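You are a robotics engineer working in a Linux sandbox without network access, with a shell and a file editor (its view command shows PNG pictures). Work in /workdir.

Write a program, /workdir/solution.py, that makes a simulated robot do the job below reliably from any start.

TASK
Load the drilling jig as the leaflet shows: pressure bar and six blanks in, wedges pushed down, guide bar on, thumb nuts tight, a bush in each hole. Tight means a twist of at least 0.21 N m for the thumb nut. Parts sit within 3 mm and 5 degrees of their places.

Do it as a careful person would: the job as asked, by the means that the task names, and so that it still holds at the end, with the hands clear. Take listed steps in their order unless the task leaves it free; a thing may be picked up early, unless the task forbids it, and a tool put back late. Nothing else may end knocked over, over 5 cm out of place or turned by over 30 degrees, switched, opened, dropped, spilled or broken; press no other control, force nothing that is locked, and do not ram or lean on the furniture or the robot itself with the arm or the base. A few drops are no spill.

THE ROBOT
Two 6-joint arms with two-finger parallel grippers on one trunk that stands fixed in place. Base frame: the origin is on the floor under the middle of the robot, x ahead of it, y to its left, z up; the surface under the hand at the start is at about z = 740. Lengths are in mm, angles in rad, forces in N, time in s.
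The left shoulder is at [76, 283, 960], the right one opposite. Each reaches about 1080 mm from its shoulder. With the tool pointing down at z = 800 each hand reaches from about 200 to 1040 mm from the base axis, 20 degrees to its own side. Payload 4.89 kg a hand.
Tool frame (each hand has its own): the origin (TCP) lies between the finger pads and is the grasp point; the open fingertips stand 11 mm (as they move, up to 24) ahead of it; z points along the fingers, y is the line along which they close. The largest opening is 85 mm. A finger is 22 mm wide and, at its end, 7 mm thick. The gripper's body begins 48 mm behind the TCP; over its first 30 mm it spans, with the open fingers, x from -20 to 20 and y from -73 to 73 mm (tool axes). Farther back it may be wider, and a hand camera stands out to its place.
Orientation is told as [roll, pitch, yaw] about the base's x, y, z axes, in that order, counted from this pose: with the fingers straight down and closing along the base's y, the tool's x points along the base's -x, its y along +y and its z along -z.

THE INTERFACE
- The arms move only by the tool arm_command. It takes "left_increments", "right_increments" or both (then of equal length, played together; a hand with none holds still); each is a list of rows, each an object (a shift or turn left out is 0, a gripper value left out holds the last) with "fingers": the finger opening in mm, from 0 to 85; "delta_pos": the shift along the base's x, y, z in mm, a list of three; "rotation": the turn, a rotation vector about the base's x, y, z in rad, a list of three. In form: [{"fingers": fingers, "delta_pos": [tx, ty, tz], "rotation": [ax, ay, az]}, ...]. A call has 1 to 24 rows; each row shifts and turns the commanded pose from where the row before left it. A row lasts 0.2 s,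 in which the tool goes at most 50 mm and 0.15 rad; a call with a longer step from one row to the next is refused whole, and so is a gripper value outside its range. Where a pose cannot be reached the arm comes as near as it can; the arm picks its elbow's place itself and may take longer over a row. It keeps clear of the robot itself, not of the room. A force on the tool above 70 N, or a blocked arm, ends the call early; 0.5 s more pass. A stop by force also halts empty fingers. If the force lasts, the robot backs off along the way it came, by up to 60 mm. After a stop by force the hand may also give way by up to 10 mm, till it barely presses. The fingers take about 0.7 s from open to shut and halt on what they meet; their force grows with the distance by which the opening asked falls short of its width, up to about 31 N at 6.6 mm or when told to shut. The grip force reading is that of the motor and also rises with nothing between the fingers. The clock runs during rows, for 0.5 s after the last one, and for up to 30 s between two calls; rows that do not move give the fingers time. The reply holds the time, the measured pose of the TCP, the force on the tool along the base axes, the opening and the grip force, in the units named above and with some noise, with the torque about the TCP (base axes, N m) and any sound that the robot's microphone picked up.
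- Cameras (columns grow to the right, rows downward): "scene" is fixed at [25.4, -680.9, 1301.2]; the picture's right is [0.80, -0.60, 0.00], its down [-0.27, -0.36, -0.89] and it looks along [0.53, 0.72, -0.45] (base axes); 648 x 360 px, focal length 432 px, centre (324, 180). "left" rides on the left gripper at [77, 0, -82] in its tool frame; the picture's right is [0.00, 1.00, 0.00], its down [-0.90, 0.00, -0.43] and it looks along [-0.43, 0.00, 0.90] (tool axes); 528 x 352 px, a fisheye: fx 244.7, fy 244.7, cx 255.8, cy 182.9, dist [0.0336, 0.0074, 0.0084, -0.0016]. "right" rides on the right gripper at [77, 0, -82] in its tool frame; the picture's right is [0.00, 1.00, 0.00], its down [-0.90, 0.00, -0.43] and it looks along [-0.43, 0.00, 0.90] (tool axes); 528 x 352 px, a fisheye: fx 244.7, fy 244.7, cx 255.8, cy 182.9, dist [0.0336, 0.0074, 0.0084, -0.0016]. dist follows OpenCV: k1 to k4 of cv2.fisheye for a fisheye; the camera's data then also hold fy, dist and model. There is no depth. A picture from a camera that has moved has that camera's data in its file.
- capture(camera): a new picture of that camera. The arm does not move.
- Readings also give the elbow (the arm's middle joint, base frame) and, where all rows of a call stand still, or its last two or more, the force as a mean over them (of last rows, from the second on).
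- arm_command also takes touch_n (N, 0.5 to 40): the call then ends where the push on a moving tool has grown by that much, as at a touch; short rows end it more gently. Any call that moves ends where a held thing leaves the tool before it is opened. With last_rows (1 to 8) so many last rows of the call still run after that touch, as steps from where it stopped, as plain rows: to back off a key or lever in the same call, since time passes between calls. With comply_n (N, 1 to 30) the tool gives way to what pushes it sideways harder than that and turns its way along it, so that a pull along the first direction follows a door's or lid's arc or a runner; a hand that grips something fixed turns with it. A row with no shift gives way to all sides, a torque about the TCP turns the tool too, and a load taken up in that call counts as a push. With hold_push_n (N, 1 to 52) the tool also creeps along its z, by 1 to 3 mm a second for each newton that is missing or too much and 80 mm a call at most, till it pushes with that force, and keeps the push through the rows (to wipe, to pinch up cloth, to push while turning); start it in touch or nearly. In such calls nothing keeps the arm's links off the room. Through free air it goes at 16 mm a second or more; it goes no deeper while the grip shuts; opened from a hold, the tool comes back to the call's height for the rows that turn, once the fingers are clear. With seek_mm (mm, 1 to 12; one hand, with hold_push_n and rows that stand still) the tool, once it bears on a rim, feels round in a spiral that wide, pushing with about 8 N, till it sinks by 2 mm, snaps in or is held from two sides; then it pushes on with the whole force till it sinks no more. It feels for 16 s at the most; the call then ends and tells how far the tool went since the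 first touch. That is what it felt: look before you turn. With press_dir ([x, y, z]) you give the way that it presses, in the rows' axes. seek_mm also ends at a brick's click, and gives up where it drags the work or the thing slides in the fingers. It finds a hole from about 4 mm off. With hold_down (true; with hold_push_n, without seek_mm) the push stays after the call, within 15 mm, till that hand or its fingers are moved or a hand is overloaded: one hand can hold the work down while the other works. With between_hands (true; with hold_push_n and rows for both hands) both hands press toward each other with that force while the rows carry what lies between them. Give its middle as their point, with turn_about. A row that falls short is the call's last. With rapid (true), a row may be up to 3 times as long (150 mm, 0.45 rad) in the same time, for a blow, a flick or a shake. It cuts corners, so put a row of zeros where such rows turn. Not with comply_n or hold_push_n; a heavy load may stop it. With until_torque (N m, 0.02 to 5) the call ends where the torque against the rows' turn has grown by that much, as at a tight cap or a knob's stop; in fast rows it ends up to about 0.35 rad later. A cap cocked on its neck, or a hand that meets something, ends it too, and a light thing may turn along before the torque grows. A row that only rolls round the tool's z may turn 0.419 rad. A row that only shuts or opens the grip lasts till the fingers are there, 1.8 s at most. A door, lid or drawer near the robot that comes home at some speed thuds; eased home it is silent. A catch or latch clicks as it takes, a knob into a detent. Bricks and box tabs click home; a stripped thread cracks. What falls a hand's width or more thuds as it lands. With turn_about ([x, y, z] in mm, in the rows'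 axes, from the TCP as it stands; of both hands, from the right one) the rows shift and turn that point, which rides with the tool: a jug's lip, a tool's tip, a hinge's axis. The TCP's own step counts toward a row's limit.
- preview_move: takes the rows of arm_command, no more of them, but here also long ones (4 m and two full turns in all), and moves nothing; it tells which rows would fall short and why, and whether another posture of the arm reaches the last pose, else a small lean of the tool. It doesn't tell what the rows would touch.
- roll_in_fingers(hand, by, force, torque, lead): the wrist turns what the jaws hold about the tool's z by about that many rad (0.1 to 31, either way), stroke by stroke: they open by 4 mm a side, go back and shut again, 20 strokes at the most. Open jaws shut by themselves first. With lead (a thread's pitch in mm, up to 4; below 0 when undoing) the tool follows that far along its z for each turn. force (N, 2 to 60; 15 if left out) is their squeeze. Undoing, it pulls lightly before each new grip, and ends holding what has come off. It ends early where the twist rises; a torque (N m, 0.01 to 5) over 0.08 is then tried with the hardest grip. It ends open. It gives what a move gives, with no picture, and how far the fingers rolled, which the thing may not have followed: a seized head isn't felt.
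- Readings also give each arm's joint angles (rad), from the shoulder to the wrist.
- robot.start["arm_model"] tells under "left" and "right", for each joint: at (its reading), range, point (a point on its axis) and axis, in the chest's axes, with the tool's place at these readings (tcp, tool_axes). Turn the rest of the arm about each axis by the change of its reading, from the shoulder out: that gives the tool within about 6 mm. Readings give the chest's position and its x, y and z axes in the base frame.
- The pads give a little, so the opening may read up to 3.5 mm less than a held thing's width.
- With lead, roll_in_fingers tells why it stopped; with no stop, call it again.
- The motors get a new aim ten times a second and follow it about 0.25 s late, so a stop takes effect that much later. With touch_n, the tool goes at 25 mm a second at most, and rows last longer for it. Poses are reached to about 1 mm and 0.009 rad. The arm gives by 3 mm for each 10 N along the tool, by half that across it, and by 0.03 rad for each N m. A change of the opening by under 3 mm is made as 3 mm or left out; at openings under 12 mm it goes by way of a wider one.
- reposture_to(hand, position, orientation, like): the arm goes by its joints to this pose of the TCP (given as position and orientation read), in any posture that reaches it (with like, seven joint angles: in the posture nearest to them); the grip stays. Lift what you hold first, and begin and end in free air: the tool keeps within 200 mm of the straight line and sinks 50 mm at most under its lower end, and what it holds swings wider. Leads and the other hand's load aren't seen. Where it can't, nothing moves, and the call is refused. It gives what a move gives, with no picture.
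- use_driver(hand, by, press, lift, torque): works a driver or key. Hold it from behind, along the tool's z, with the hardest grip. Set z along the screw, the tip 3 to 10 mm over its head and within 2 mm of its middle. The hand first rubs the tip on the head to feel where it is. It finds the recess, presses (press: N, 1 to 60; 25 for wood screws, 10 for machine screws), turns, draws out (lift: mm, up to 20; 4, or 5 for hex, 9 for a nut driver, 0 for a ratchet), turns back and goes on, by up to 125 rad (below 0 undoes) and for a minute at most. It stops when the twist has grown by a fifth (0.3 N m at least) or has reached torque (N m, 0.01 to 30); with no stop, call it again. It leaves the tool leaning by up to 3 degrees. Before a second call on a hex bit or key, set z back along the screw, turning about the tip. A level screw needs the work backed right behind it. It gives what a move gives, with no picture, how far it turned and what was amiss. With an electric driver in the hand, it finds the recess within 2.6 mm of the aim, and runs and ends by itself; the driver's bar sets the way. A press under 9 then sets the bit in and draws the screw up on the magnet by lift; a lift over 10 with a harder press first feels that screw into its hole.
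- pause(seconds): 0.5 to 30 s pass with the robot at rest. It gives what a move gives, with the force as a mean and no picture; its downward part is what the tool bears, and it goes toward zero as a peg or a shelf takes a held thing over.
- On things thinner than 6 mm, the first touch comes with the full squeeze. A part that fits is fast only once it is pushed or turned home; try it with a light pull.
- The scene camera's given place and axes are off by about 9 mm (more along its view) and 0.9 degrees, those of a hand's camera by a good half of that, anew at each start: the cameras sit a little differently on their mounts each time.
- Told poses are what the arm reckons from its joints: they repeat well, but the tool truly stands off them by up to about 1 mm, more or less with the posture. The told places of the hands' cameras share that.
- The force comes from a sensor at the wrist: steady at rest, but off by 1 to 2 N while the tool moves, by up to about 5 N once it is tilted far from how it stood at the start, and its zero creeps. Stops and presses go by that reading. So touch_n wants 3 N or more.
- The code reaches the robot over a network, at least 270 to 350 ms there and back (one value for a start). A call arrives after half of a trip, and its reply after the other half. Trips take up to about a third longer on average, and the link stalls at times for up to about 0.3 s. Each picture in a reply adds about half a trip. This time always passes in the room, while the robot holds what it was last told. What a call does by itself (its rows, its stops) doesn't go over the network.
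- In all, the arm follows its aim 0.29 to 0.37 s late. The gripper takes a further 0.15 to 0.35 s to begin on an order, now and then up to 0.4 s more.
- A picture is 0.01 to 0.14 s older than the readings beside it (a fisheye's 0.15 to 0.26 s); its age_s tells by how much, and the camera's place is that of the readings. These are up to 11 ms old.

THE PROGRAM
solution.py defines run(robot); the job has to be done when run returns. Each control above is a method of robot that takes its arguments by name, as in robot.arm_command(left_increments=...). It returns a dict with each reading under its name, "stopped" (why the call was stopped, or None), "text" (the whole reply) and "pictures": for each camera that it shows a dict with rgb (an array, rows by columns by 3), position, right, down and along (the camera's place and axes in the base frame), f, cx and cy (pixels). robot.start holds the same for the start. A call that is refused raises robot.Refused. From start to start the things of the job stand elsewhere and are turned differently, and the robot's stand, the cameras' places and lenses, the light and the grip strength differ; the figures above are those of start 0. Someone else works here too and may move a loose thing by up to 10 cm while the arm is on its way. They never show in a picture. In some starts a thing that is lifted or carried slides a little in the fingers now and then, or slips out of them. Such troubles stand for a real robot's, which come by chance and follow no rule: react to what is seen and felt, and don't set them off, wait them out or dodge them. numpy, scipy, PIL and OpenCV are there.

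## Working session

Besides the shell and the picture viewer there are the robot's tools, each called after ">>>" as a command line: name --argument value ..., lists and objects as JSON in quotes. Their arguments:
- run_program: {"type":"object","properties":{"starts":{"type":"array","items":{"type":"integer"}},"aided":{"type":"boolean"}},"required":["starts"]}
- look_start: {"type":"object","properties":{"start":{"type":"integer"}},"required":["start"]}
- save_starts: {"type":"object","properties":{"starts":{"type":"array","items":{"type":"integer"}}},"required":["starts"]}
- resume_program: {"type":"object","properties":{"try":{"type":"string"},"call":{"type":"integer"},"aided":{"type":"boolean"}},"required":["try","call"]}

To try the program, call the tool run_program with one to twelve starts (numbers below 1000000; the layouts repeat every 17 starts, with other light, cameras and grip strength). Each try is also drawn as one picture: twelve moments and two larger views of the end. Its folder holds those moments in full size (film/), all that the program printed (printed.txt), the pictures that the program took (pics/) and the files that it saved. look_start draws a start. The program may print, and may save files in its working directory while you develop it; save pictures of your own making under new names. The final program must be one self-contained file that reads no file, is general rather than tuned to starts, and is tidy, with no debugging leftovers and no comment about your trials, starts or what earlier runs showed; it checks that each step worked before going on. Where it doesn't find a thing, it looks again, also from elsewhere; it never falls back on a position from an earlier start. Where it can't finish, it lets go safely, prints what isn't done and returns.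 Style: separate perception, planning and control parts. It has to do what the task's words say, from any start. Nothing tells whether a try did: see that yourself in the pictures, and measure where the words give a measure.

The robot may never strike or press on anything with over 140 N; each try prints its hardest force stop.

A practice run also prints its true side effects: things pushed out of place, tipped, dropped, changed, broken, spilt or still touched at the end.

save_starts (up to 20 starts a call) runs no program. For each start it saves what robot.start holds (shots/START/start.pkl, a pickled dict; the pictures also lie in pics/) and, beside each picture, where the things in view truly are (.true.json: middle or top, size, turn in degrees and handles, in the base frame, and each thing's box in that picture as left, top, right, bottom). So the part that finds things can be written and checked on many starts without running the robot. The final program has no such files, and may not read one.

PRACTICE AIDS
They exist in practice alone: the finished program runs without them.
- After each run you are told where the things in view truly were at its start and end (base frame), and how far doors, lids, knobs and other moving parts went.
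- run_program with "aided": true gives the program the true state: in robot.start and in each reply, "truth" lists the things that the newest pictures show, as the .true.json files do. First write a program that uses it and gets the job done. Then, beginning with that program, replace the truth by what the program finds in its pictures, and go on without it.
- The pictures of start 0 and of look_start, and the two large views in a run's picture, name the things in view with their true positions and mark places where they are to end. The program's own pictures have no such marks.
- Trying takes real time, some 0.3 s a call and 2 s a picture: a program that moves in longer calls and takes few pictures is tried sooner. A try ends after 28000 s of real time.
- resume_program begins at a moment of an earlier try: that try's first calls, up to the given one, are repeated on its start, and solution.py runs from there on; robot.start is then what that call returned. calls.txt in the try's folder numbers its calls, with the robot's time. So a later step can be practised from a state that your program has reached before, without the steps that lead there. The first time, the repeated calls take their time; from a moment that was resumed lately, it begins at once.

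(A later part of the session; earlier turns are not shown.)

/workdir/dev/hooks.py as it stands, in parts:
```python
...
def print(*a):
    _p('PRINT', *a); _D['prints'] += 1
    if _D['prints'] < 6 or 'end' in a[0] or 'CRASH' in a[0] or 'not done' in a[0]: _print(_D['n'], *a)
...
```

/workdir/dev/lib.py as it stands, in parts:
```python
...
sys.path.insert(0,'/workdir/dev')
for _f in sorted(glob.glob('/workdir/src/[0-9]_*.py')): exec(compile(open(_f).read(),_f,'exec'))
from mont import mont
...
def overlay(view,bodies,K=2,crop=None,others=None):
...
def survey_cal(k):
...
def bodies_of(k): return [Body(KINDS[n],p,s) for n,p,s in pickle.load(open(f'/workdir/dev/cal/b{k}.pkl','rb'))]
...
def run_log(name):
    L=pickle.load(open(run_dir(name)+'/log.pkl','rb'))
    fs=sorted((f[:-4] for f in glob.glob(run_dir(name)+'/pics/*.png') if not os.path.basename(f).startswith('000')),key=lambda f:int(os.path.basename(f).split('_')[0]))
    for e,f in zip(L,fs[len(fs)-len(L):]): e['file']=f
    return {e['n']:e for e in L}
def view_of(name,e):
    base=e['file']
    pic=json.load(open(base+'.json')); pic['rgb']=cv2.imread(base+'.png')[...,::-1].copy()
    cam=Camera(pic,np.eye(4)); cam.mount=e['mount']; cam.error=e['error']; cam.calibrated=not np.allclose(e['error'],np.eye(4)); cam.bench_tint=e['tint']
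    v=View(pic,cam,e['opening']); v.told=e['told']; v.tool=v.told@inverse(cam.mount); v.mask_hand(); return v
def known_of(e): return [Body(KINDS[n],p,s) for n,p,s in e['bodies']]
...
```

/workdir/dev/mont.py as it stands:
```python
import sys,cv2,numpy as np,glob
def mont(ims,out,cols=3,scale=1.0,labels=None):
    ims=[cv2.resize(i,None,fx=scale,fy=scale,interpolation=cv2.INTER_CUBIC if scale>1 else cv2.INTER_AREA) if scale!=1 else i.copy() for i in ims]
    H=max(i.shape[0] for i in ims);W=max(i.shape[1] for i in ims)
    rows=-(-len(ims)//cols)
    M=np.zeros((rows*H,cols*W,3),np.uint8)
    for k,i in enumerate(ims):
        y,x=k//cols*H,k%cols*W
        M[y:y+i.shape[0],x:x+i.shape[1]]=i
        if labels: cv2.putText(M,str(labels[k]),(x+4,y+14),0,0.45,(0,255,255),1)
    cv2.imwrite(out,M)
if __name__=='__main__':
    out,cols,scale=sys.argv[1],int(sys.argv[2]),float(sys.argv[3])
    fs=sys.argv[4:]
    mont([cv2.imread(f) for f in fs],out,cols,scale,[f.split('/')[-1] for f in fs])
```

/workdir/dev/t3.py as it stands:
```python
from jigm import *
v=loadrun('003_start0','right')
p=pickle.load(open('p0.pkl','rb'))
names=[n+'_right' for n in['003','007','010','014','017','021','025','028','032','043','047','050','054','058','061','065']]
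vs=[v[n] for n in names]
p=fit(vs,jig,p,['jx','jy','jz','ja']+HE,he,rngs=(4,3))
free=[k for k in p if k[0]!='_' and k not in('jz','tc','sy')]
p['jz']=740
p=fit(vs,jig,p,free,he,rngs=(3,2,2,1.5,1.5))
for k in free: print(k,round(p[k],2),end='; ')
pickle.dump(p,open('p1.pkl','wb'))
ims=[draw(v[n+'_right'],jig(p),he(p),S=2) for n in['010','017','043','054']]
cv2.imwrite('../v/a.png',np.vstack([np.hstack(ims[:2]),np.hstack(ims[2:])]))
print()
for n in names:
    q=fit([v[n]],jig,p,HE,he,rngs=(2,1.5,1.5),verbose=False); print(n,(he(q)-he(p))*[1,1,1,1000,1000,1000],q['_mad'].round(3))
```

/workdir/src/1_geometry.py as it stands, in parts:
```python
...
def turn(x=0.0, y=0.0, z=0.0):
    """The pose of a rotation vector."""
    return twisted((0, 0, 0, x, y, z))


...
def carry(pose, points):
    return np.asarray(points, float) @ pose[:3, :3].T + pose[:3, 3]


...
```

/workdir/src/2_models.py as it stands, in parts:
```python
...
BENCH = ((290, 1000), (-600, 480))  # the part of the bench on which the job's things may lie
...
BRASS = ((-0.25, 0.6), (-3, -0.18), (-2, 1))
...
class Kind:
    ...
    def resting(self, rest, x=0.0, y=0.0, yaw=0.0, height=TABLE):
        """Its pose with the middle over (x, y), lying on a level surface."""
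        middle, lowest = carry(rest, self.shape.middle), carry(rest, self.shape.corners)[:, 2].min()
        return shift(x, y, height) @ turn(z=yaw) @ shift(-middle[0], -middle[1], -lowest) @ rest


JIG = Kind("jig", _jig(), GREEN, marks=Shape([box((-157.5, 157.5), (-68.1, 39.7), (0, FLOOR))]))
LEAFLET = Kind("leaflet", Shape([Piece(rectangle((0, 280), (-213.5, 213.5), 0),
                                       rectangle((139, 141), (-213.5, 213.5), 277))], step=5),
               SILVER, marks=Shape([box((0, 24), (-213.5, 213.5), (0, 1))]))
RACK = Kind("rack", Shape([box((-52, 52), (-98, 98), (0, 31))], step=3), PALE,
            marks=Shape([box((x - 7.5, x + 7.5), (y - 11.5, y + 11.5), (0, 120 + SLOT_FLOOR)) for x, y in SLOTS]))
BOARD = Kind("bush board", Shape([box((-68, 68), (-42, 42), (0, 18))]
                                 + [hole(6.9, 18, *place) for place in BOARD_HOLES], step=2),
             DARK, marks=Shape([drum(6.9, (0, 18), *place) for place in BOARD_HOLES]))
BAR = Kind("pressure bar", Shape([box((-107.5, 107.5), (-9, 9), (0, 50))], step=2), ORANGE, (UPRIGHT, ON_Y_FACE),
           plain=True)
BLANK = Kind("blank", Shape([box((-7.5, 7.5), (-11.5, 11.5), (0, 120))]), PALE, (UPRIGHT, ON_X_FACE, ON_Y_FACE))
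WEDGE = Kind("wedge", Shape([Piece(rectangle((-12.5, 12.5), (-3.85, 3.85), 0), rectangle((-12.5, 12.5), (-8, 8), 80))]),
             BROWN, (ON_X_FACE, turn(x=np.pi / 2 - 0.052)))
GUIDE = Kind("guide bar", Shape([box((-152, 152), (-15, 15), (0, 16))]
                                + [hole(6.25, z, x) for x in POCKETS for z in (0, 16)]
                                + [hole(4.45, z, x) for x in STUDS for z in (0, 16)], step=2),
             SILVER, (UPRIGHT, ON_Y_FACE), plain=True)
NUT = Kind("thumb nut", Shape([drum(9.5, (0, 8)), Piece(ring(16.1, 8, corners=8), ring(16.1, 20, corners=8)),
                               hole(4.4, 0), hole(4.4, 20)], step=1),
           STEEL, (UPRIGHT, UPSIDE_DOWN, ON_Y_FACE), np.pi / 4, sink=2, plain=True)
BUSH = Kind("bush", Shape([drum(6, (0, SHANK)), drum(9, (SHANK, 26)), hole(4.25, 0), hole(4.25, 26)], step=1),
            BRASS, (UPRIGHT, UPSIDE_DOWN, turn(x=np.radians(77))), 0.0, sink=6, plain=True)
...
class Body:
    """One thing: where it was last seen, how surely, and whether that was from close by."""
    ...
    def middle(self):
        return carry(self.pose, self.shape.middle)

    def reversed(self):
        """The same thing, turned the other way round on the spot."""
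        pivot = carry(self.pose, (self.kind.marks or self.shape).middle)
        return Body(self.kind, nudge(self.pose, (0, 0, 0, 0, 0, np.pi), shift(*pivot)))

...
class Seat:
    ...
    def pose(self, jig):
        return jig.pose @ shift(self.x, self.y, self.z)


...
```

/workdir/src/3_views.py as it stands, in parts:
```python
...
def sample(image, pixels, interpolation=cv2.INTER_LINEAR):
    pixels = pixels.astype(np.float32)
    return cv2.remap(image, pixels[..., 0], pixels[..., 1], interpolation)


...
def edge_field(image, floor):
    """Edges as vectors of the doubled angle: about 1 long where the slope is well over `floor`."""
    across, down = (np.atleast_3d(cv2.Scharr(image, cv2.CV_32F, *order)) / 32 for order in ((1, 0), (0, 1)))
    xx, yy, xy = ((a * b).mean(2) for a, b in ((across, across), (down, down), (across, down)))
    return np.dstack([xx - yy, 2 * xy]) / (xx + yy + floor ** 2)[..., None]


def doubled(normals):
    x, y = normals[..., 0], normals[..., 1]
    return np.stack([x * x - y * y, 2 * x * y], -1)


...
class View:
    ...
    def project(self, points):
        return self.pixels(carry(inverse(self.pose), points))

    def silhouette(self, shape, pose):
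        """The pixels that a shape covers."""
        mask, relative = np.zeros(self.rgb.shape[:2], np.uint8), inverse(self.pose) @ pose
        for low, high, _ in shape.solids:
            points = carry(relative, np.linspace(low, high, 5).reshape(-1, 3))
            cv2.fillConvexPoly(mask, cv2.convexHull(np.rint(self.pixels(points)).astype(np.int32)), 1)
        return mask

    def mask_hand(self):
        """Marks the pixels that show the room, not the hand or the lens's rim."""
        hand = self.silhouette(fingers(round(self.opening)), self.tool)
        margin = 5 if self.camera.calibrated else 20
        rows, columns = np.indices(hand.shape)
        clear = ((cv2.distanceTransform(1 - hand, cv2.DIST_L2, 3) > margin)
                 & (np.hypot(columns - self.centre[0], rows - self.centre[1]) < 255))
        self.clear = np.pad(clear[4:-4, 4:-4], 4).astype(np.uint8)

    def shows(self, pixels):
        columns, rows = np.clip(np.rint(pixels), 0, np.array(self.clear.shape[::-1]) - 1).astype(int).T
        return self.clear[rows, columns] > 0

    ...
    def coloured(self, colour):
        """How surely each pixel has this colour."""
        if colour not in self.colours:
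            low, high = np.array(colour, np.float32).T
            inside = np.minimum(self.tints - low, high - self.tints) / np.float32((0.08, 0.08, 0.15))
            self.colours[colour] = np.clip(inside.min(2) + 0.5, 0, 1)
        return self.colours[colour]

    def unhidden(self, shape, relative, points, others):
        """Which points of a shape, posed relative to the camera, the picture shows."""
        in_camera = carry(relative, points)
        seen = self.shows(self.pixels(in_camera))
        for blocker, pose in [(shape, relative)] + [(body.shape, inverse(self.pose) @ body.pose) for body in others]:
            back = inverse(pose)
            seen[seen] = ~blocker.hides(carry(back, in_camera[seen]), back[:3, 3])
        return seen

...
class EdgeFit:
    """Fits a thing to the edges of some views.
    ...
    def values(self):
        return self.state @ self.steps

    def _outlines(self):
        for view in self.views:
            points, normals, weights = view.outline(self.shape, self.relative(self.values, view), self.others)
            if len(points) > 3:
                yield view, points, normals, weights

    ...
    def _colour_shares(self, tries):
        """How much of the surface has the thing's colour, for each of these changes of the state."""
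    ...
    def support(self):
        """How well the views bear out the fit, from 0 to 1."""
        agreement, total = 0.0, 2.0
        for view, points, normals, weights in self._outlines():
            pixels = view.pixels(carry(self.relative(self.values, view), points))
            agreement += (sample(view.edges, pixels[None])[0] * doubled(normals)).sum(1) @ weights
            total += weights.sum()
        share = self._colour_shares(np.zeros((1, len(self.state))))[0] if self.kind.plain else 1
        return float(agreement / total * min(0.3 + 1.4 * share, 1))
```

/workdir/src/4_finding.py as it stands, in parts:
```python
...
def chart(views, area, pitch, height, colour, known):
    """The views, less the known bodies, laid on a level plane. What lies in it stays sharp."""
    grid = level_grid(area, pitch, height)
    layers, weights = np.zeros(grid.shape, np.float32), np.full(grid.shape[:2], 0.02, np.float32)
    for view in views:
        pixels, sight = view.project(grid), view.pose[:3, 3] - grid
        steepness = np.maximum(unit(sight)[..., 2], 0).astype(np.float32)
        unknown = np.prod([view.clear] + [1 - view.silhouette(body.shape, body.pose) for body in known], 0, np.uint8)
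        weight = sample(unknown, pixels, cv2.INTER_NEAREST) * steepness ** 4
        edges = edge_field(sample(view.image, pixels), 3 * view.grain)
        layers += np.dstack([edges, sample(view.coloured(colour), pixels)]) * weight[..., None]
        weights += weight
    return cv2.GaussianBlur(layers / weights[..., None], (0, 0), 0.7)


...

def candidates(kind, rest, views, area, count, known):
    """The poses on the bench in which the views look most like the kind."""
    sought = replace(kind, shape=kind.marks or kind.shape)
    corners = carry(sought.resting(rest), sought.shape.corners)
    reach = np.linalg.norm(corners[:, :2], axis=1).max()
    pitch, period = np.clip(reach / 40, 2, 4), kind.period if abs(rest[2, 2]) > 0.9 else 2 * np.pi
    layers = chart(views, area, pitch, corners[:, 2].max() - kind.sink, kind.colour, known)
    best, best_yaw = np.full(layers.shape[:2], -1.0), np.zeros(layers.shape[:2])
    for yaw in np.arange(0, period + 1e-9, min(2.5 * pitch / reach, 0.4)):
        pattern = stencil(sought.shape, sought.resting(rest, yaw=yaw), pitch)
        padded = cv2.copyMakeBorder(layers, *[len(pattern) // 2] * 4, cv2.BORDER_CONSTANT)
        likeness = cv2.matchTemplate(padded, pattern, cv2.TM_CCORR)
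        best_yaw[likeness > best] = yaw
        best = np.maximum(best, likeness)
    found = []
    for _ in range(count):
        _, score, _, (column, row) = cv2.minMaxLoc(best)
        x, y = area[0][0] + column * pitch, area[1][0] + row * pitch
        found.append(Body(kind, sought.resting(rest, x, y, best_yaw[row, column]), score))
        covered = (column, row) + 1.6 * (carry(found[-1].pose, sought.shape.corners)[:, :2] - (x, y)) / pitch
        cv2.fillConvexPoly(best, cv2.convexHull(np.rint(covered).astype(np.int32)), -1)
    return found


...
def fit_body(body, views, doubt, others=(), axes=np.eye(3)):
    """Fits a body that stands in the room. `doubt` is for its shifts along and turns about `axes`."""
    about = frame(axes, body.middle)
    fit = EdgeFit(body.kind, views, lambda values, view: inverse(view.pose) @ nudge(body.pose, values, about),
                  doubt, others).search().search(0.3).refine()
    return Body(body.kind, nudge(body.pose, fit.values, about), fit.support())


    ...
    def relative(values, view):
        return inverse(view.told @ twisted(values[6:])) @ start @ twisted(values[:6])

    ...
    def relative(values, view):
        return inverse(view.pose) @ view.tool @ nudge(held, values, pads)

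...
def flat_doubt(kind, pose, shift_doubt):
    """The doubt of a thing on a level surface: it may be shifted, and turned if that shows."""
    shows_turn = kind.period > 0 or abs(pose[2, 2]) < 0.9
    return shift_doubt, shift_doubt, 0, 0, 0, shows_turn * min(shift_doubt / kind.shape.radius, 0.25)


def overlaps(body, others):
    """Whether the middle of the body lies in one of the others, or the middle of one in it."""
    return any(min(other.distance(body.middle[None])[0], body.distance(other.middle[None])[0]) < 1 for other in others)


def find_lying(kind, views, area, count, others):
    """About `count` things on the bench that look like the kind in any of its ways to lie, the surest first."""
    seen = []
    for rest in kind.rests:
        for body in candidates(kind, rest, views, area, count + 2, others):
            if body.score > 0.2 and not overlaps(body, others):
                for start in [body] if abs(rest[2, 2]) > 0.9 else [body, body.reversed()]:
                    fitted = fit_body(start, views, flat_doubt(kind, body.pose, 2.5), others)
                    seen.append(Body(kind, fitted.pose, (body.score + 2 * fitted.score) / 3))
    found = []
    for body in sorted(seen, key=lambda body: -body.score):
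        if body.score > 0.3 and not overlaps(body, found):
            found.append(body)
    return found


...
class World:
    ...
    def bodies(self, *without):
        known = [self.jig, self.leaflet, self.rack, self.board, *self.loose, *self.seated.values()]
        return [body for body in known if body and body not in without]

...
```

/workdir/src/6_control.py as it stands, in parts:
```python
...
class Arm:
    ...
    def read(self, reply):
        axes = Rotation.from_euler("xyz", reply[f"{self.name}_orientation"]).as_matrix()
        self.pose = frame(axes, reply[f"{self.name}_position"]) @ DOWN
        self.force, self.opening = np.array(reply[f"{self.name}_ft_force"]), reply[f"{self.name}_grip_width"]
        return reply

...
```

View /tmp/o.png

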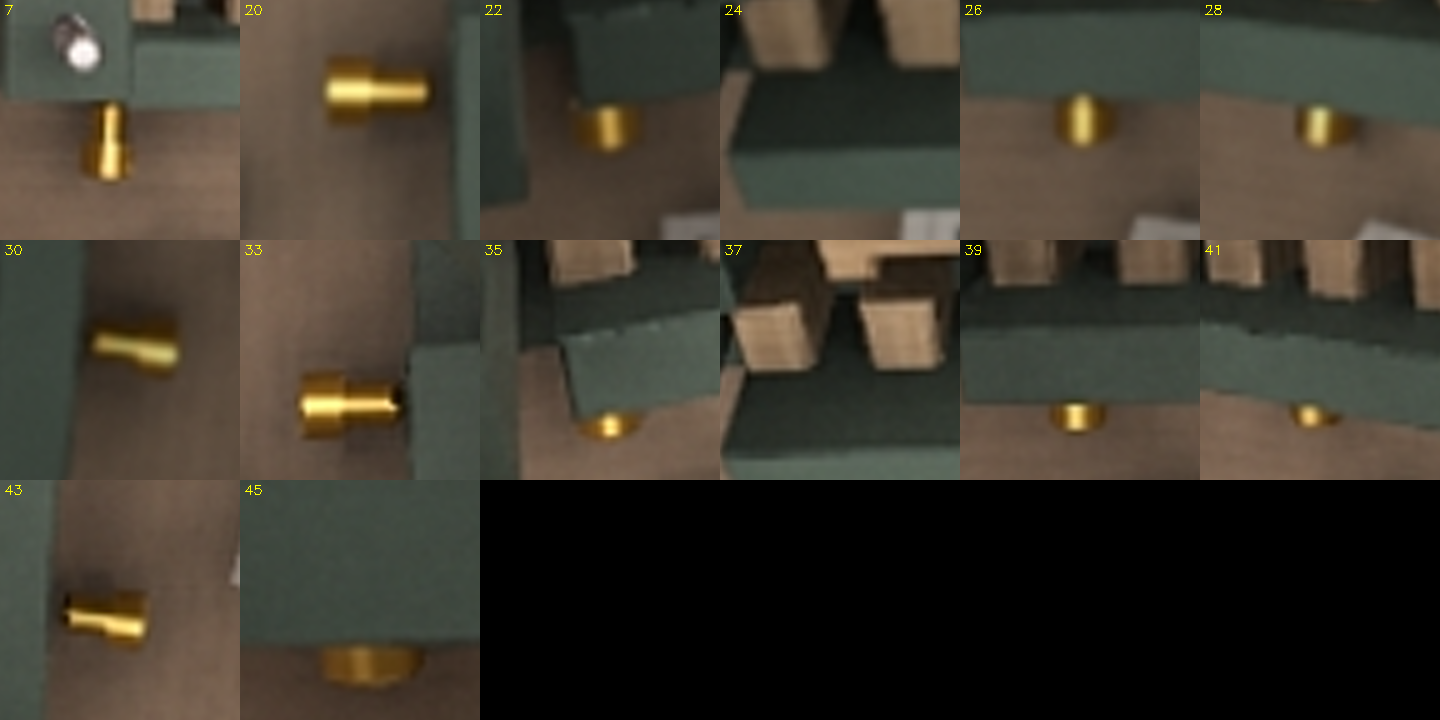

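```bash
cd /workdir; cat > /tmp/t.py <<'E'
exec(open('/workdir/dev/lib.py').read())
name='032_start44'; L=run_log(name)
err={e['hand']:e['error'] for e in L.values()}; err['left']=L[45]['state']['arms']['left']['camera']['error']
V=[]
for n,e in L.items():
    if n>43: break
    e=dict(e,error=err[e['hand']]); V.append(view_of(name,e))
B=[b for b in known_of(L[45]) if b.kind is not BUSH]
area=((660,740),(-130,-50))
for rest in BUSH.rests:
    for body in candidates(BUSH,rest,V,area,1,B):
        print('rest',rest[2,2].round(2),body.score,body.middle,body.pose[:3,2])
        for start in (body,body.reversed()):
            f=fit_body(start,V,flat_doubt(BUSH,body.pose,2.5),B); print('   ',round(f.score,2),start.middle,f.middle,f.pose[:3,2])
t=Body(BUSH,BUSH.resting(BUSH.rests[2],697,-85,np.radians(85))); f=fit_body(t,V,flat_doubt(BUSH,t.pose,2.5),B); print('truth',f.score,f.middle,f.pose[:3,2])
ims=[overlay(v,[f],5,(f.middle,24),others=B) for v in V if np.linalg.norm(v.pose[:3,3]-f.middle)<420 and v.shows(v.project(f.middle[None]))[0]]
mont(ims,'/tmp/o.png',6,1.0,[str(i) for i in range(len(ims))])
E
python3 /tmp/t.py
```

```text
rest 1.0 0.3735041618347168 [700.   -84.   753.01] [0. 0. 1.]
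    0.08 [700.   -84.   753.01] [697.55 -83.5  753.01] [0. 0. 1.]
    0.08 [700.   -84.   753.01] [697.68 -83.52 753.01] [0. 0. 1.]
rest -1.0 0.3735041618347168 [700.   -84.   753.01] [ 0. -0. -1.]
    0.13 [700.   -84.   753.01] [699.68 -80.45 753.01] [ 0. -0. -1.]
    0.13 [700.   -84.   753.01] [699.69 -80.35 753.01] [ 0.  0. -1.]
rest 0.22 0.5915806293487549 [696.   -84.   748.72] [0.97 0.01 0.22]
    0.12 [696.   -84.   748.72] [695.35 -84.21 748.72] [ 0.97 -0.05  0.22]
    0.19 [696.   -84.   748.72] [695.57 -87.7  748.72] [-0.97  0.11  0.22]
truth 0.12049349873901667 [695.34 -84.19 748.72] [ 0.97 -0.06  0.22]
```

View /tmp/o.png

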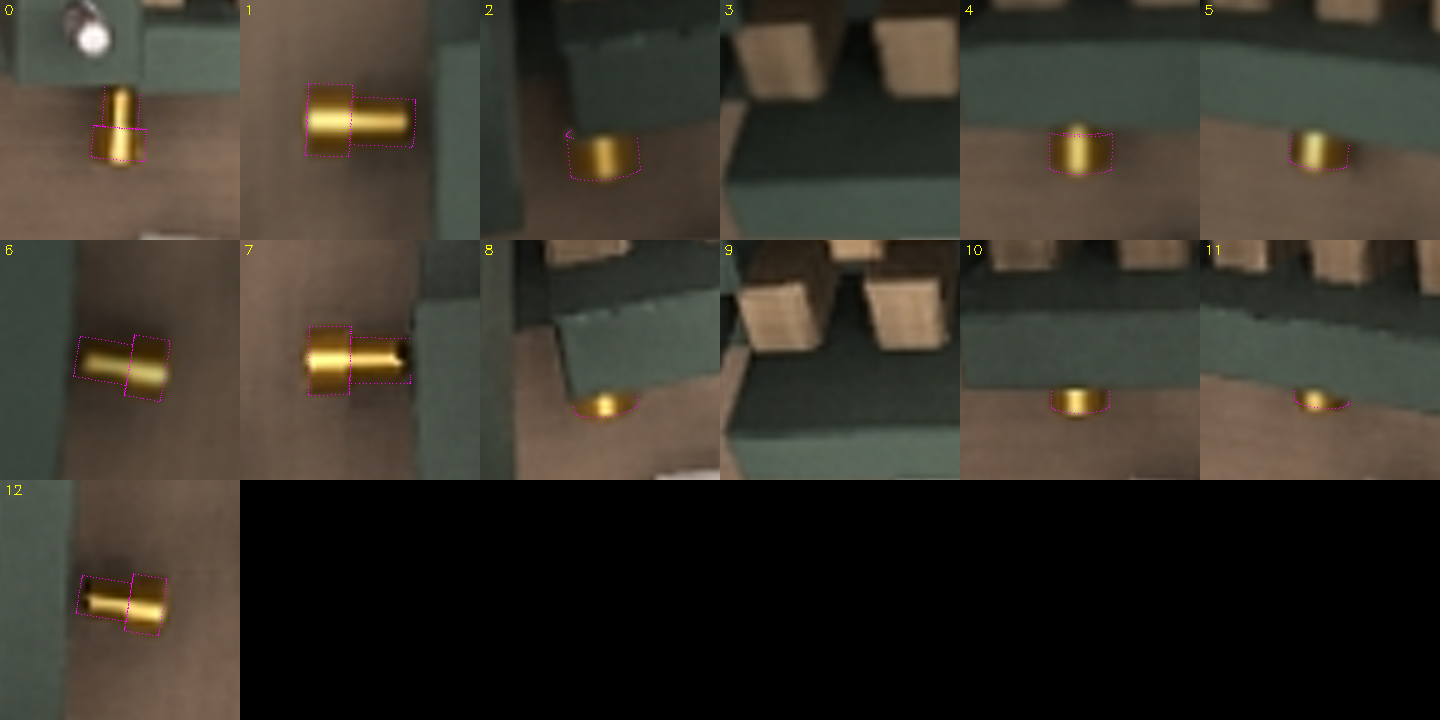

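```bash
cd /workdir; ls dev; ls dev/cal | head -50 | tr '\n' ' '; cat > /tmp/t2.py <<'E'
exec(open('/workdir/dev/lib.py').read())
def support2(self):
    agreement, total = 0.0, 2.0
    for view, points, normals, weights in self._outlines():
        pixels = view.pixels(carry(self.relative(self.values, view), points))
        fields=[view.edges]
        if self.kind.plain:
            key=('e',self.kind.colour)
            if key not in view.colours: view.colours[key]=edge_field(view.coloured(self.kind.colour),0.08)
            fields.append(view.colours[key])
        agreement += np.max([(sample(f, pixels[None])[0] * doubled(normals)).sum(1) for f in fields],0) @ weights
        total += weights.sum()
    share = self._colour_shares(np.zeros((1, len(self.state))))[0] if self.kind.plain else 1
    return float(agreement / total * min(0.3 + 1.4 * share, 1))
support1=EdgeFit.support
E
cat /tmp/t2.py > /tmp/t3.py; echo "EdgeFit.support=support2" >> /tmp/t3.py; tail -n +2 /tmp/t.py >> /tmp/t3.py; cat >> /tmp/t3.py <<'E'
ims=[]
for v in V:
    if np.linalg.norm(v.pose[:3,3]-f.middle)<420 and v.shows(v.project(f.middle[None]))[0]:
        v.rgb=np.uint8(np.dstack([v.coloured(BRASS)]*3)*255); ims.append(overlay(v,[f],5,(f.middle,24),others=B))
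mont(ims,'/tmp/o.png',6,1.0,[str(i) for i in range(len(ims))])
E
python3 /tmp/t3.py
```

```text
base0.py
base1.py
build.sh
cal
ex1.py
ex10.py
ex11.py
ex12.py
ex13.py
ex2.py
ex20.py
ex3.py
ex30.py
ex31.py
ex33.py
ex4.py
ex41.py
ex42.py
ex43.py
ex5.py
ex6.py
ex7.py
ex8.py
ex9.py
g.sh
hooks.py
jigm.py
lib.py
meas.py
mont.py
p0.pkl
p1.pkl
p2.pkl
p3.pkl
resume.py
stats.py
t1.py
t2.py
t3.py
t4.py
t5.py
t6.py
t7.py
0.pkl 1.pkl 10.pkl 11.pkl 12.pkl 13.pkl 14.pkl 15.pkl 16.pkl 2.pkl 3.pkl 4.pkl 5.pkl 6.pkl 7.pkl 8.pkl 9.pkl b0.pkl b1.pkl b10.pkl b11.pkl b12.pkl b13.pkl b14.pkl b15.pkl b16.pkl b2.pkl b3.pkl b4.pkl b5.pkl b6.pkl b7.pkl b8.pkl b9.pkl rest 1.0 0.3735041618347168 [700.   -84.   753.01] [0. 0. 1.]
    0.28 [700.   -84.   753.01] [697.55 -83.5  753.01] [0. 0. 1.]
    0.28 [700.   -84.   753.01] [697.68 -83.52 753.01] [0. 0. 1.]
rest -1.0 0.3735041618347168 [700.   -84.   753.01] [ 0. -0. -1.]
    0.35 [700.   -84.   753.01] [699.68 -80.45 753.01] [ 0. -0. -1.]
    0.35 [700.   -84.   753.01] [699.69 -80.35 753.01] [ 0.  0. -1.]
rest 0.22 0.5915806293487549 [696.   -84.   748.72] [0.97 0.01 0.22]
    0.44 [696.   -84.   748.72] [695.35 -84.21 748.72] [ 0.97 -0.05  0.22]
    0.38 [696.   -84.   748.72] [695.57 -87.7  748.72] [-0.97  0.11  0.22]
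truth 0.43914966457101995 [695.34 -84.19 748.72] [ 0.97 -0.06  0.22]
```

View /tmp/o.png

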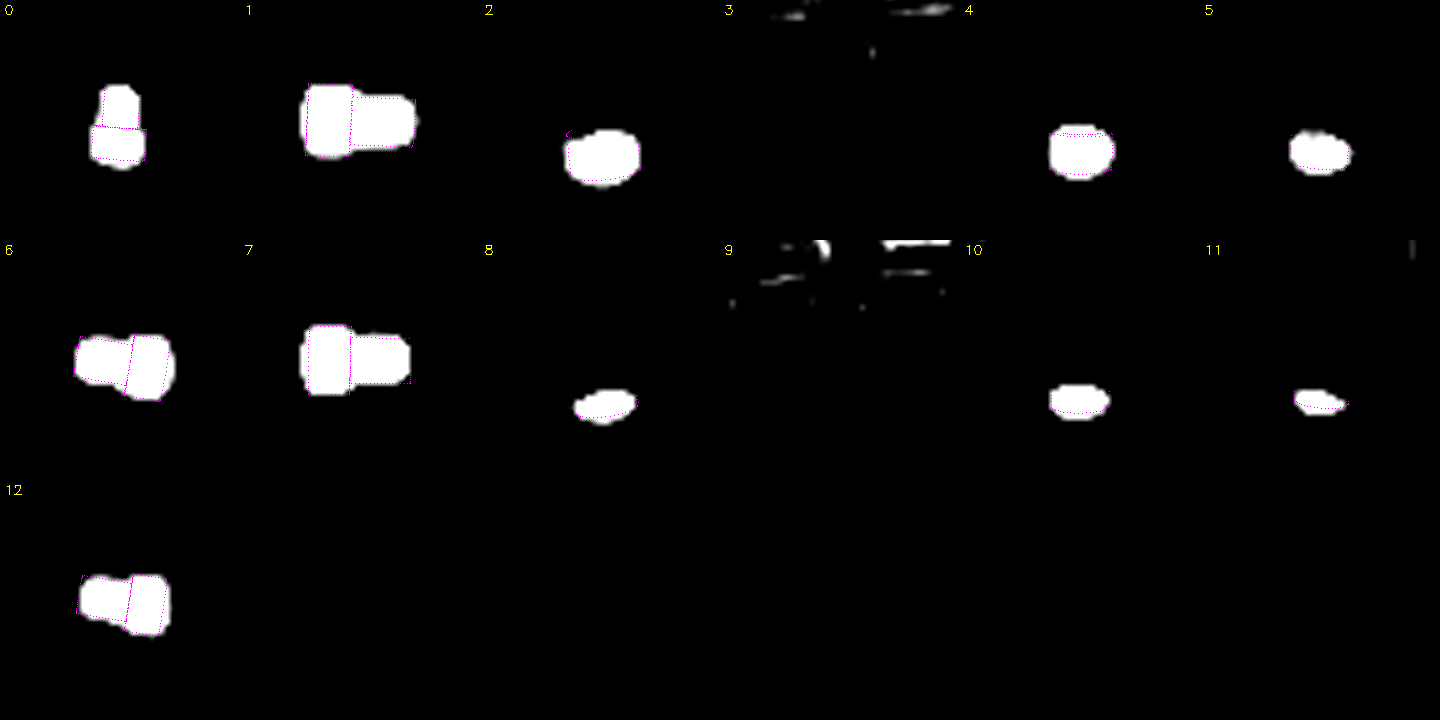

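```bash
cd /workdir; cp -r src /tmp/src_old; python3 - <<'E'
p='src/3_views.py'; s=open(p).read()
s=s.replace('''            agreement += (sample(view.edges, pixels[None])[0] * doubled(normals)).sum(1) @ weights
''','''            fields = [view.edges, view.colour_edges(self.kind.colour)] if self.kind.plain else [view.edges]
            along = [(sample(field, pixels[None])[0] * doubled(normals)).sum(1) for field in fields]
            agreement += np.max(along, axis=0) @ weights
''')
s=s.replace('''    def unhidden(self''','''    def colour_edges(self, colour):
        return edge_field(self.coloured(colour), 0.08)

    def unhidden(self''')
open(p,'w').write(s)
p='src/4_finding.py'; s=open(p).read()
s=s.replace('''def candidates(kind, rest, views, area, count, known):
    """The poses on the bench in which the views look most like the kind."""''','''def candidates(kind, rest, views, area, count, known):
    """The poses on the bench, within a half turn from this rest, in which the views look most like the kind."""''')
s=s.replace("kind.period if abs(rest[2, 2]) > 0.9 else 2 * np.pi","kind.period if abs(rest[2, 2]) > 0.9 else np.pi")
s=s.replace('''    for rest in kind.rests:
        for body in candidates(kind, rest, views, area, count + 2, others):
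            if body.score > 0.2 and not overlaps(body, others):
                for start in [body] if abs(rest[2, 2]) > 0.9 else [body, body.reversed()]:
                    fitted = fit_body(start, views, flat_doubt(kind, body.pose, 2.5), others)
                    seen.append(Body(kind, fitted.pose, (body.score + 2 * fitted.score) / 3))
''','''    for rest in [*kind.rests, *(turn(z=np.pi) @ rest for rest in kind.rests if abs(rest[2, 2]) < 0.9)]:
        for body in candidates(kind, rest, views, area, count + 2, others):
            if body.score > 0.2 and not overlaps(body, others):
                fitted = fit_body(body, views, flat_doubt(kind, body.pose, 2.5), others)
                seen.append(Body(kind, fitted.pose, (body.score + 2 * fitted.score) / 3))
''')
open(p,'w').write(s)
E
cat > dev/t8.py <<'E'
import sys
exec(open('/workdir/dev/lib.py').read().replace('/workdir/src',sys.argv[1]))
for k in map(int,sys.argv[2:]):
    V,jig,T=survey_cal(k); B=bodies_of(k); F=[b for b in B if b.kind in (JIG,LEAFLET,RACK,BOARD,BLANK,WEDGE)]
    out=[]; t=time.process_time()
    for kind,n in ((BAR,1),(GUIDE,1),(NUT,2),(BUSH,6)):
        f=find_lying(kind,V,BENCH,n,F); F+=f[:n]; own=[b for b in B if b.kind is kind]
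        def tag(b):
            o=min(own,key=lambda o:np.linalg.norm(o.middle-b.middle)); d=np.linalg.norm(o.middle-b.middle)
            return f"{b.score*100:.0f}"+('' if b.upright else f"z{b.pose[2,2]:.0f}y{np.degrees(np.arctan2(b.pose[1,2],b.pose[0,2])):.0f}")+('x' if d>3 else '')
        out.append(' '.join(map(tag,f)))
    print(k,' | '.join(out),f'{time.process_time()-t:.0f}s',flush=True)
E
export OMP_NUM_THREADS=1; (python3 dev/t8.py /tmp/src_old $(seq 0 16) > /tmp/a.txt &  python3 dev/t8.py /workdir/src $(seq 0 16) > /tmp/b.txt; wait); paste -d'\n' /tmp/a.txt /tmp/b.txt
```

```text
0 77 | 84 | 66 47 | 61 60 60 58 58 57 18s
0 82 31z0y-90x | 85 | 71 51 | 69 68 67 66 66 65 38z-1y-90x 38z0y-170x 36z-1y-90x 20s
1 80 | 85 | 66 66 | 64 61 58 54 53 43z0y148 19s
1 84 30z0y90x 30x | 87 | 73 72 | 69 67 65 61 60 56z0y148 40z0y-170x 40z0y-177x 33z-1y-90x 21s
2 78 51x 41z0y90x 33z0y-90x | 81 | 54 49 | 67 62 62 59 53 50 33z0y179x 19s
2 81 58x 43z0y90x 34z0y-90x | 83 | 58 53 31z0y5x | 73 69 67 67 58 58 46z0y178x 40z0y-178x 38z0y-178x 35z-1y-90x 31z0y173x 20s
3 80 31z0y1x | 82 | 64 47 | 68 64 64 60 53 47 18s
3 85 34z0y1x 30z0y-90x | 83 | 69 50 | 75 70 69 67 63 55 41z0y-173x 40z0y-171x 39z-1y-90x 19s
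4 77 | 81 | 67 66 | 66 63 57 53 50 46 19s
4 83 30z0y90x | 84 | 73 71 | 73 69 68 64 62 55 40z0y-173x 37z-1y-90x 34z0y-178x 32z0y176x 32z0y-9x 20s
5 75 | 75 | 66 50 | 67 59 58 51 50 48 19s
5 80 31x | 78 | 72 54 | 75 68 66 63 61 59 44z0y-171x 42z0y-176x 39z0y-175x 37z-1y-90x 35z0y-177x 21s
6 77 42z0y-10x | 79 | 66 58 | 63 63 61 57 48 47 31z-1y-90x 31z0y-179x 19s
6 82 49z0y-10x 32x | 82 | 72 64 | 70 69 69 66 60 60 43z0y-171x 42z0y-179x 40z-1y-90x 39z0y-174x 22s
7 74 | 84 | 53 50 | 59 57 55 52 50 46 33z0y175x 30z0y-174x 19s
7 77 31x | 85 | 57 56 | 66 65 63 63 59 54 43z0y-174x 42z0y175x 40z0y-175x 31z0y175x 31z0y-173x 21s
8 78 33z0y-175x | 85 | 67 63 | 66 64 64 64 63 43z0y-179 32z-1y-90x 18s
8 82 36z0y-175x 30z0y-90x | 86 | 75 68 | 73 71 71 70 70 58z0y-179 42z-1y-90x 38z0y-171x 37z-1y-90x 20s
9 78 46x 39z0y-90x 30z0y-90x | 87 | 63 61 | 66 65 65 60 58 54 31z-1y-90x 18s
9 83 52x 41z0y-90x 32z0y-90x | 87 | 71 68 | 73 73 73 68 66 64 42z-1y-90x 39z-1y-90x 37z0y-171x 34z0y-175x 20s
10 78 41z0y1x | 83 | 64 64 | 61 55 53 51 50 20s
10 82 50z0y1x | 84 | 71 68 | 70 66 65 60 59 43z0y-170x 42z0y-172x 37z0y-170x 37z-1y-90x 21s
11 80 32z0y90x | 82 | 67 66 | 67 65 64 64 60 51 33z0y-174x 19s
11 83 34z0y90x 32z0y-160x | 84 | 73 73 | 74 72 70 69 66 61 46z0y-173x 44z0y-171x 36z-1y-90x 21s
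12 78 | 86 | 68 48 | 62 59 57 53 52 49 30z0y176x 20s
12 82 | 87 | 74 53 | 70 68 64 64 63 59 42z0y-171x 40z0y-175x 40z0y176x 35z-1y-90x 22s
13 75 | 81 | 63 62 | 62 59 52 51 47 42 31z0y-180x 20s
13 82 | 82 | 71 70 | 70 67 65 64 54 49 45z0y-171x 43z0y180x 36z-1y-90x 31z0y-5x 31z0y-174x 30z0y-173x 22s
14 75 | 80 | 64 62 | 63 62 61 53 53 49 21s
14 81 30z0y90x | 82 | 71 71 | 69 69 69 64 61 57 41z0y-172x 38z-1y-90x 34z0y-171x 34z0y-175x 31z0y174x 23s
15 75 31z0y13x | 87 | 46 45 | 64 61 61 55 54 52 30z0y-174x 20s
15 81 34z0y13x 31z0y90x | 88 | 50 48 | 71 69 68 65 64 62 44z0y-176x 40z0y-171x 36z-1y-90x 31z0y-173x 22s
16 78 | 83 | 68 57 | 60 60 58 57 55 53 18s
16 81 | 84 | 74 62 | 69 68 66 64 63 63 41z0y-169x 36z0y-9x 33z0y-170x 30z0y-170x 20s
```

```bash
cd /workdir; cat > /tmp/t.py <<'E'
exec(open('/workdir/dev/lib.py').read())
ims=[];labs=[]
for k in (10,2,13,7):
    V,jig,T=survey_cal(k); B=bodies_of(k); F=[b for b in B if b.kind is not BUSH]
    own=[b for b in B if b.kind is BUSH]
    for b in find_lying(BUSH,V,BENCH,6,F):
        if b.upright: continue
        print(k,round(b.score,2),b.middle,b.pose[:3,2])
        v=min((v for v in V if v.shows(v.project(b.middle[None]))[0]),key=lambda v:np.linalg.norm((v.pose[:3,3]-b.middle)[:2]))
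        ims.append(overlay(v,[b],4,(b.middle,28),others=F)); labs.append(f'{k} {b.score:.2f} {b.middle[:2].round()}')
mont(ims,'/tmp/o.png',6,1.0,labs)
E
python3 /tmp/t.py
```

```text
10 0.43 [510.17 444.31 748.72] [-0.96 -0.17  0.22]
10 0.42 [501.9  399.09 748.72] [-0.97 -0.13  0.22]
10 0.37 [703.64 -91.34 748.72] [-0.96 -0.17  0.22]
10 0.37 [754.09 398.37 753.01] [ 0. -0. -1.]
2 0.46 [595.1  300.49 748.72] [-0.97  0.03  0.22]
2 0.4 [595.3  391.27 748.72] [-0.97 -0.03  0.22]
2 0.38 [603.43 345.53 748.72] [-0.97 -0.04  0.22]
2 0.35 [844.99 301.61 753.01] [ 0. -0. -1.]
2 0.31 [681.71 301.33 748.72] [-0.97  0.12  0.22]
13 0.45 [559.18 444.85 748.72] [-0.96 -0.15  0.22]
13 0.43 [550.49 400.82 748.72] [-0.97  0.    0.22]
13 0.36 [802.78 398.73 753.01] [ 0. -0. -1.]
13 0.31 [654.08 400.28 748.72] [ 0.97 -0.08  0.22]
13 0.31 [631.89 399.92 748.72] [-0.97 -0.11  0.22]
13 0.3 [586.97 400.19 748.72] [-0.97 -0.11  0.22]
7 0.43 [545.73 437.86 748.72] [-0.97 -0.1   0.22]
7 0.42 [544.93 348.57 748.72] [-0.97  0.09  0.22]
7 0.4 [553.89 392.54 748.72] [-0.97 -0.08  0.22]
7 0.31 [793.44 348.36 748.72] [-0.97  0.08  0.22]
7 0.31 [792.21 436.73 748.72] [-0.97 -0.11  0.22]
```

View /tmp/o.png

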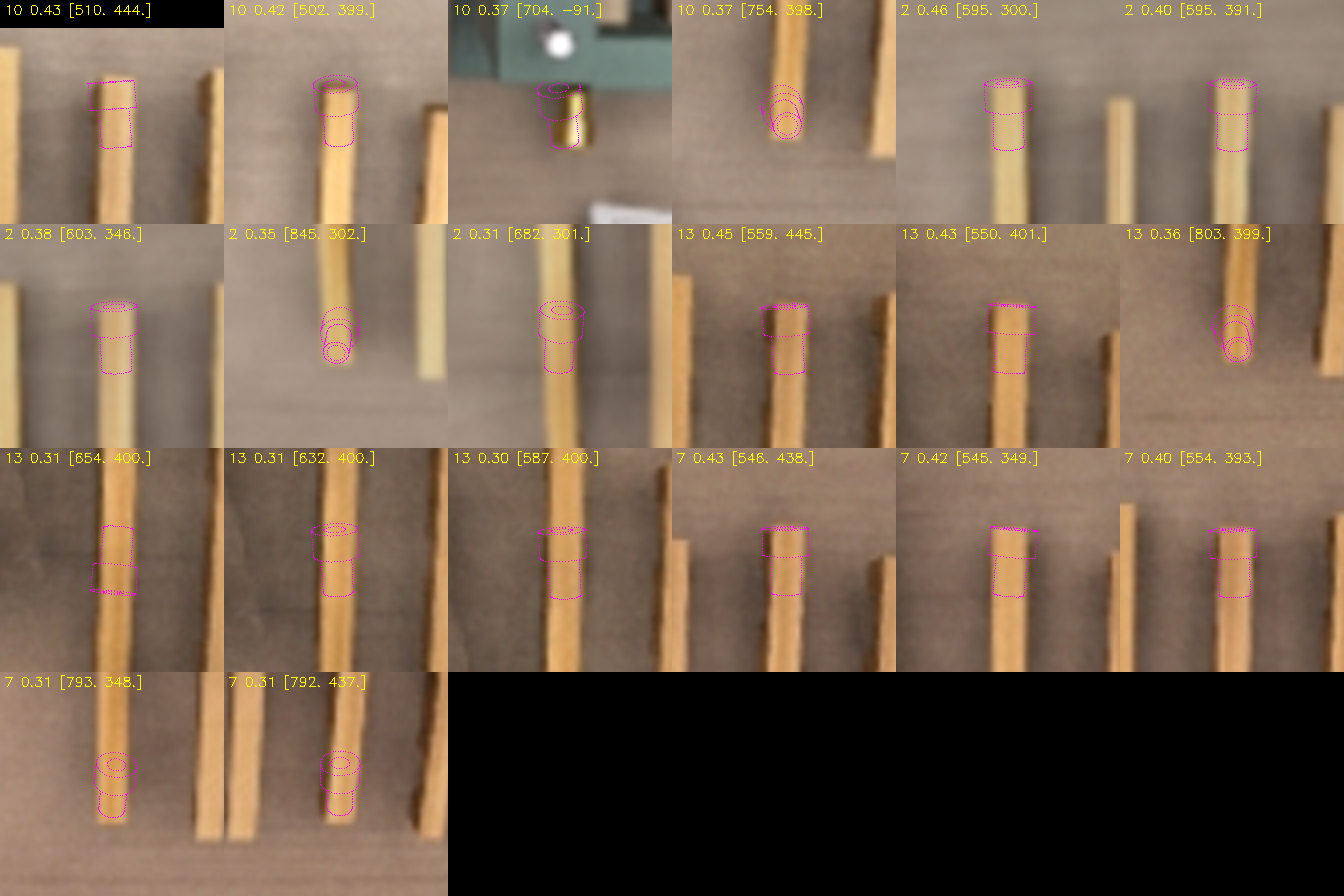

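```bash
cd /workdir; python3 - <<'E'
p='src/3_views.py'; s=open(p).read()
s=s.replace('''    def mask_hand(self):''','''    def besides(self, bodies):
        """The pixels that show the room, less these bodies."""
        return np.prod([self.clear] + [1 - self.silhouette(body.shape, body.pose) for body in bodies], 0, np.uint8)

    def mask_hand(self):''')
open(p,'w').write(s)
p='src/4_finding.py'; s=open(p).read()
s=s.replace('''        unknown = np.prod([view.clear] + [1 - view.silhouette(body.shape, body.pose) for body in known], 0, np.uint8)
        weight = sample(unknown, pixels, cv2.INTER_NEAREST) * steepness ** 4
''','''        weight = sample(view.besides(known), pixels, cv2.INTER_NEAREST) * steepness ** 4
''')
s=s.replace('''def find_lying(''','''def patch_shares(bodies, views, others):
    """How well each body and the patches of its colour that it touches cover each other."""
    both, either = np.zeros(len(bodies)), np.ones(len(bodies))
    for view in views:
        shown = view.besides(others)
        for index, body in enumerate(bodies):
            own = (view.silhouette(body.shape, body.pose) & shown) > 0
            if own.any():
                _, labels = cv2.connectedComponents((view.coloured(body.kind.colour) > 0.5) & shown)
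                patch = np.isin(labels, labels[own]) & (labels > 0)
                both[index] += (own & patch).sum() ** 2 / (own | patch).sum()
                either[index] += (own & patch).sum() + 0.3 * own.sum()
    return both / either


def find_lying(''')
open(p,'w').write(s)
E
cat > dev/t9.py <<'E'
import sys
exec(open('/workdir/dev/lib.py').read())
def iou(b,views,shown):
    a=t=0
    for view,sh in zip(views,shown):
        own=(view.silhouette(b.shape,b.pose)&sh)>0
        if own.any():
            _,labels=cv2.connectedComponents((view.coloured(b.kind.colour)>0.5)&sh)
            patch=np.isin(labels,labels[own])&(labels>0)
            a+=own.sum()*(own&patch).sum()/(own|patch).sum(); t+=own.sum()
    return a/(t+1)
for k in map(int,sys.argv[1:]):
    V,jig,T=survey_cal(k); B=bodies_of(k); F=[b for b in B if b.kind in (JIG,LEAFLET,RACK,BOARD,BLANK,WEDGE)]
    out=[]; t=time.process_time()
    for kind,n in ((BAR,1),(GUIDE,1),(NUT,2),(BUSH,6)):
        f=find_lying(kind,V,BENCH,n,F); shown=[v.besides(F) for v in V]; F+=f[:n]; own=[b for b in B if b.kind is kind]
        def tag(b):
            d=min(np.linalg.norm(o.middle-b.middle) for o in own)
            return f"{b.score*100:.0f}/{iou(b,V,shown)*100:.0f}"+('' if b.upright else 'L')+('x' if d>3 else '')
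        out.append(' '.join(map(tag,f)))
    print(k,' | '.join(out),f'{time.process_time()-t:.0f}s',flush=True)
E
export OMP_NUM_THREADS=1; (python3 dev/t9.py $(seq 0 8) > /tmp/a.txt &  python3 dev/t9.py $(seq 9 16) > /tmp/b.txt; wait); cat /tmp/a.txt /tmp/b.txt
```

```text
0 82/85 31/11Lx | 85/62 | 71/51 51/32 | 69/81 68/64 67/60 66/65 66/60 65/76 38/7Lx 38/12Lx 36/8Lx 22s
1 84/85 30/8Lx 30/10x | 87/74 | 73/55 72/59 | 69/60 67/67 65/54 61/68 60/70 56/71L 40/19Lx 40/18Lx 33/9Lx 22s
2 81/85 58/50x 43/18Lx 34/8Lx | 83/63 | 58/38 53/34 31/19Lx | 73/79 69/60 67/52 67/59 58/70 58/65 46/18Lx 40/13Lx 38/16Lx 35/7Lx 31/14Lx 22s
3 85/85 34/32Lx 30/11Lx | 83/63 | 69/51 50/32 | 75/80 70/63 69/57 67/60 63/77 55/69 41/9Lx 40/10Lx 39/8Lx 21s
4 83/86 30/11Lx | 84/61 | 73/61 71/50 | 73/72 69/64 68/74 64/78 62/77 55/71 40/9Lx 37/7Lx 34/11Lx 32/9Lx 32/11Lx 20s
5 80/86 31/8x | 78/62 | 72/60 54/37 | 75/68 68/69 66/78 63/79 61/73 59/77 44/10Lx 42/14Lx 39/11Lx 37/8Lx 35/8Lx 19s
6 82/86 49/60Lx 32/14x | 82/64 | 72/57 64/47 | 70/79 69/70 69/57 66/65 60/75 60/77 43/9Lx 42/10Lx 40/7Lx 39/11Lx 21s
7 77/87 31/10x | 85/63 | 57/41 56/39 | 66/65 65/63 63/68 63/60 59/72 54/69 43/10Lx 42/16Lx 40/16Lx 31/15Lx 31/11Lx 20s
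8 82/84 36/51Lx 30/11Lx | 86/63 | 75/67 68/48 | 73/81 71/71 71/60 70/79 70/64 58/81L 42/6Lx 38/11Lx 37/8Lx 18s
9 83/87 52/48x 41/17Lx 32/10Lx | 87/67 | 71/61 68/51 | 73/80 73/74 73/82 68/75 66/53 64/74 42/7Lx 39/7Lx 37/10Lx 34/10Lx 21s
10 82/83 50/53Lx | 84/69 | 71/60 68/51 | 70/80 66/77 65/76 60/72 59/70 43/11Lx 42/11Lx 37/43Lx 37/9Lx 22s
11 83/83 34/12Lx 32/37Lx | 84/65 | 73/59 73/61 | 74/81 72/71 70/61 69/56 66/68 61/76 46/10Lx 44/11Lx 36/9Lx 21s
12 82/86 | 87/64 | 74/58 53/36 | 70/64 68/79 64/79 64/59 63/76 59/78 42/15Lx 40/22Lx 40/22Lx 35/11Lx 22s
13 82/86 | 82/65 | 71/66 70/59 | 70/64 67/72 65/79 64/72 54/69 49/67 45/14Lx 43/30Lx 36/9Lx 31/12Lx 31/23Lx 30/14Lx 21s
14 81/84 30/10Lx | 82/63 | 71/66 71/63 | 69/56 69/71 69/62 64/75 61/75 57/68 41/10Lx 38/6Lx 34/10Lx 34/11Lx 31/8Lx 21s
15 81/86 34/45Lx 31/12Lx | 88/75 | 50/33 48/32 | 71/74 69/72 68/62 65/79 64/76 62/78 44/13Lx 40/11Lx 36/18Lx 31/21Lx 20s
16 81/86 | 84/62 | 74/67 62/45 | 69/67 68/65 66/66 64/57 63/75 63/73 41/12Lx 36/20Lx 33/10Lx 30/12Lx 18s
```

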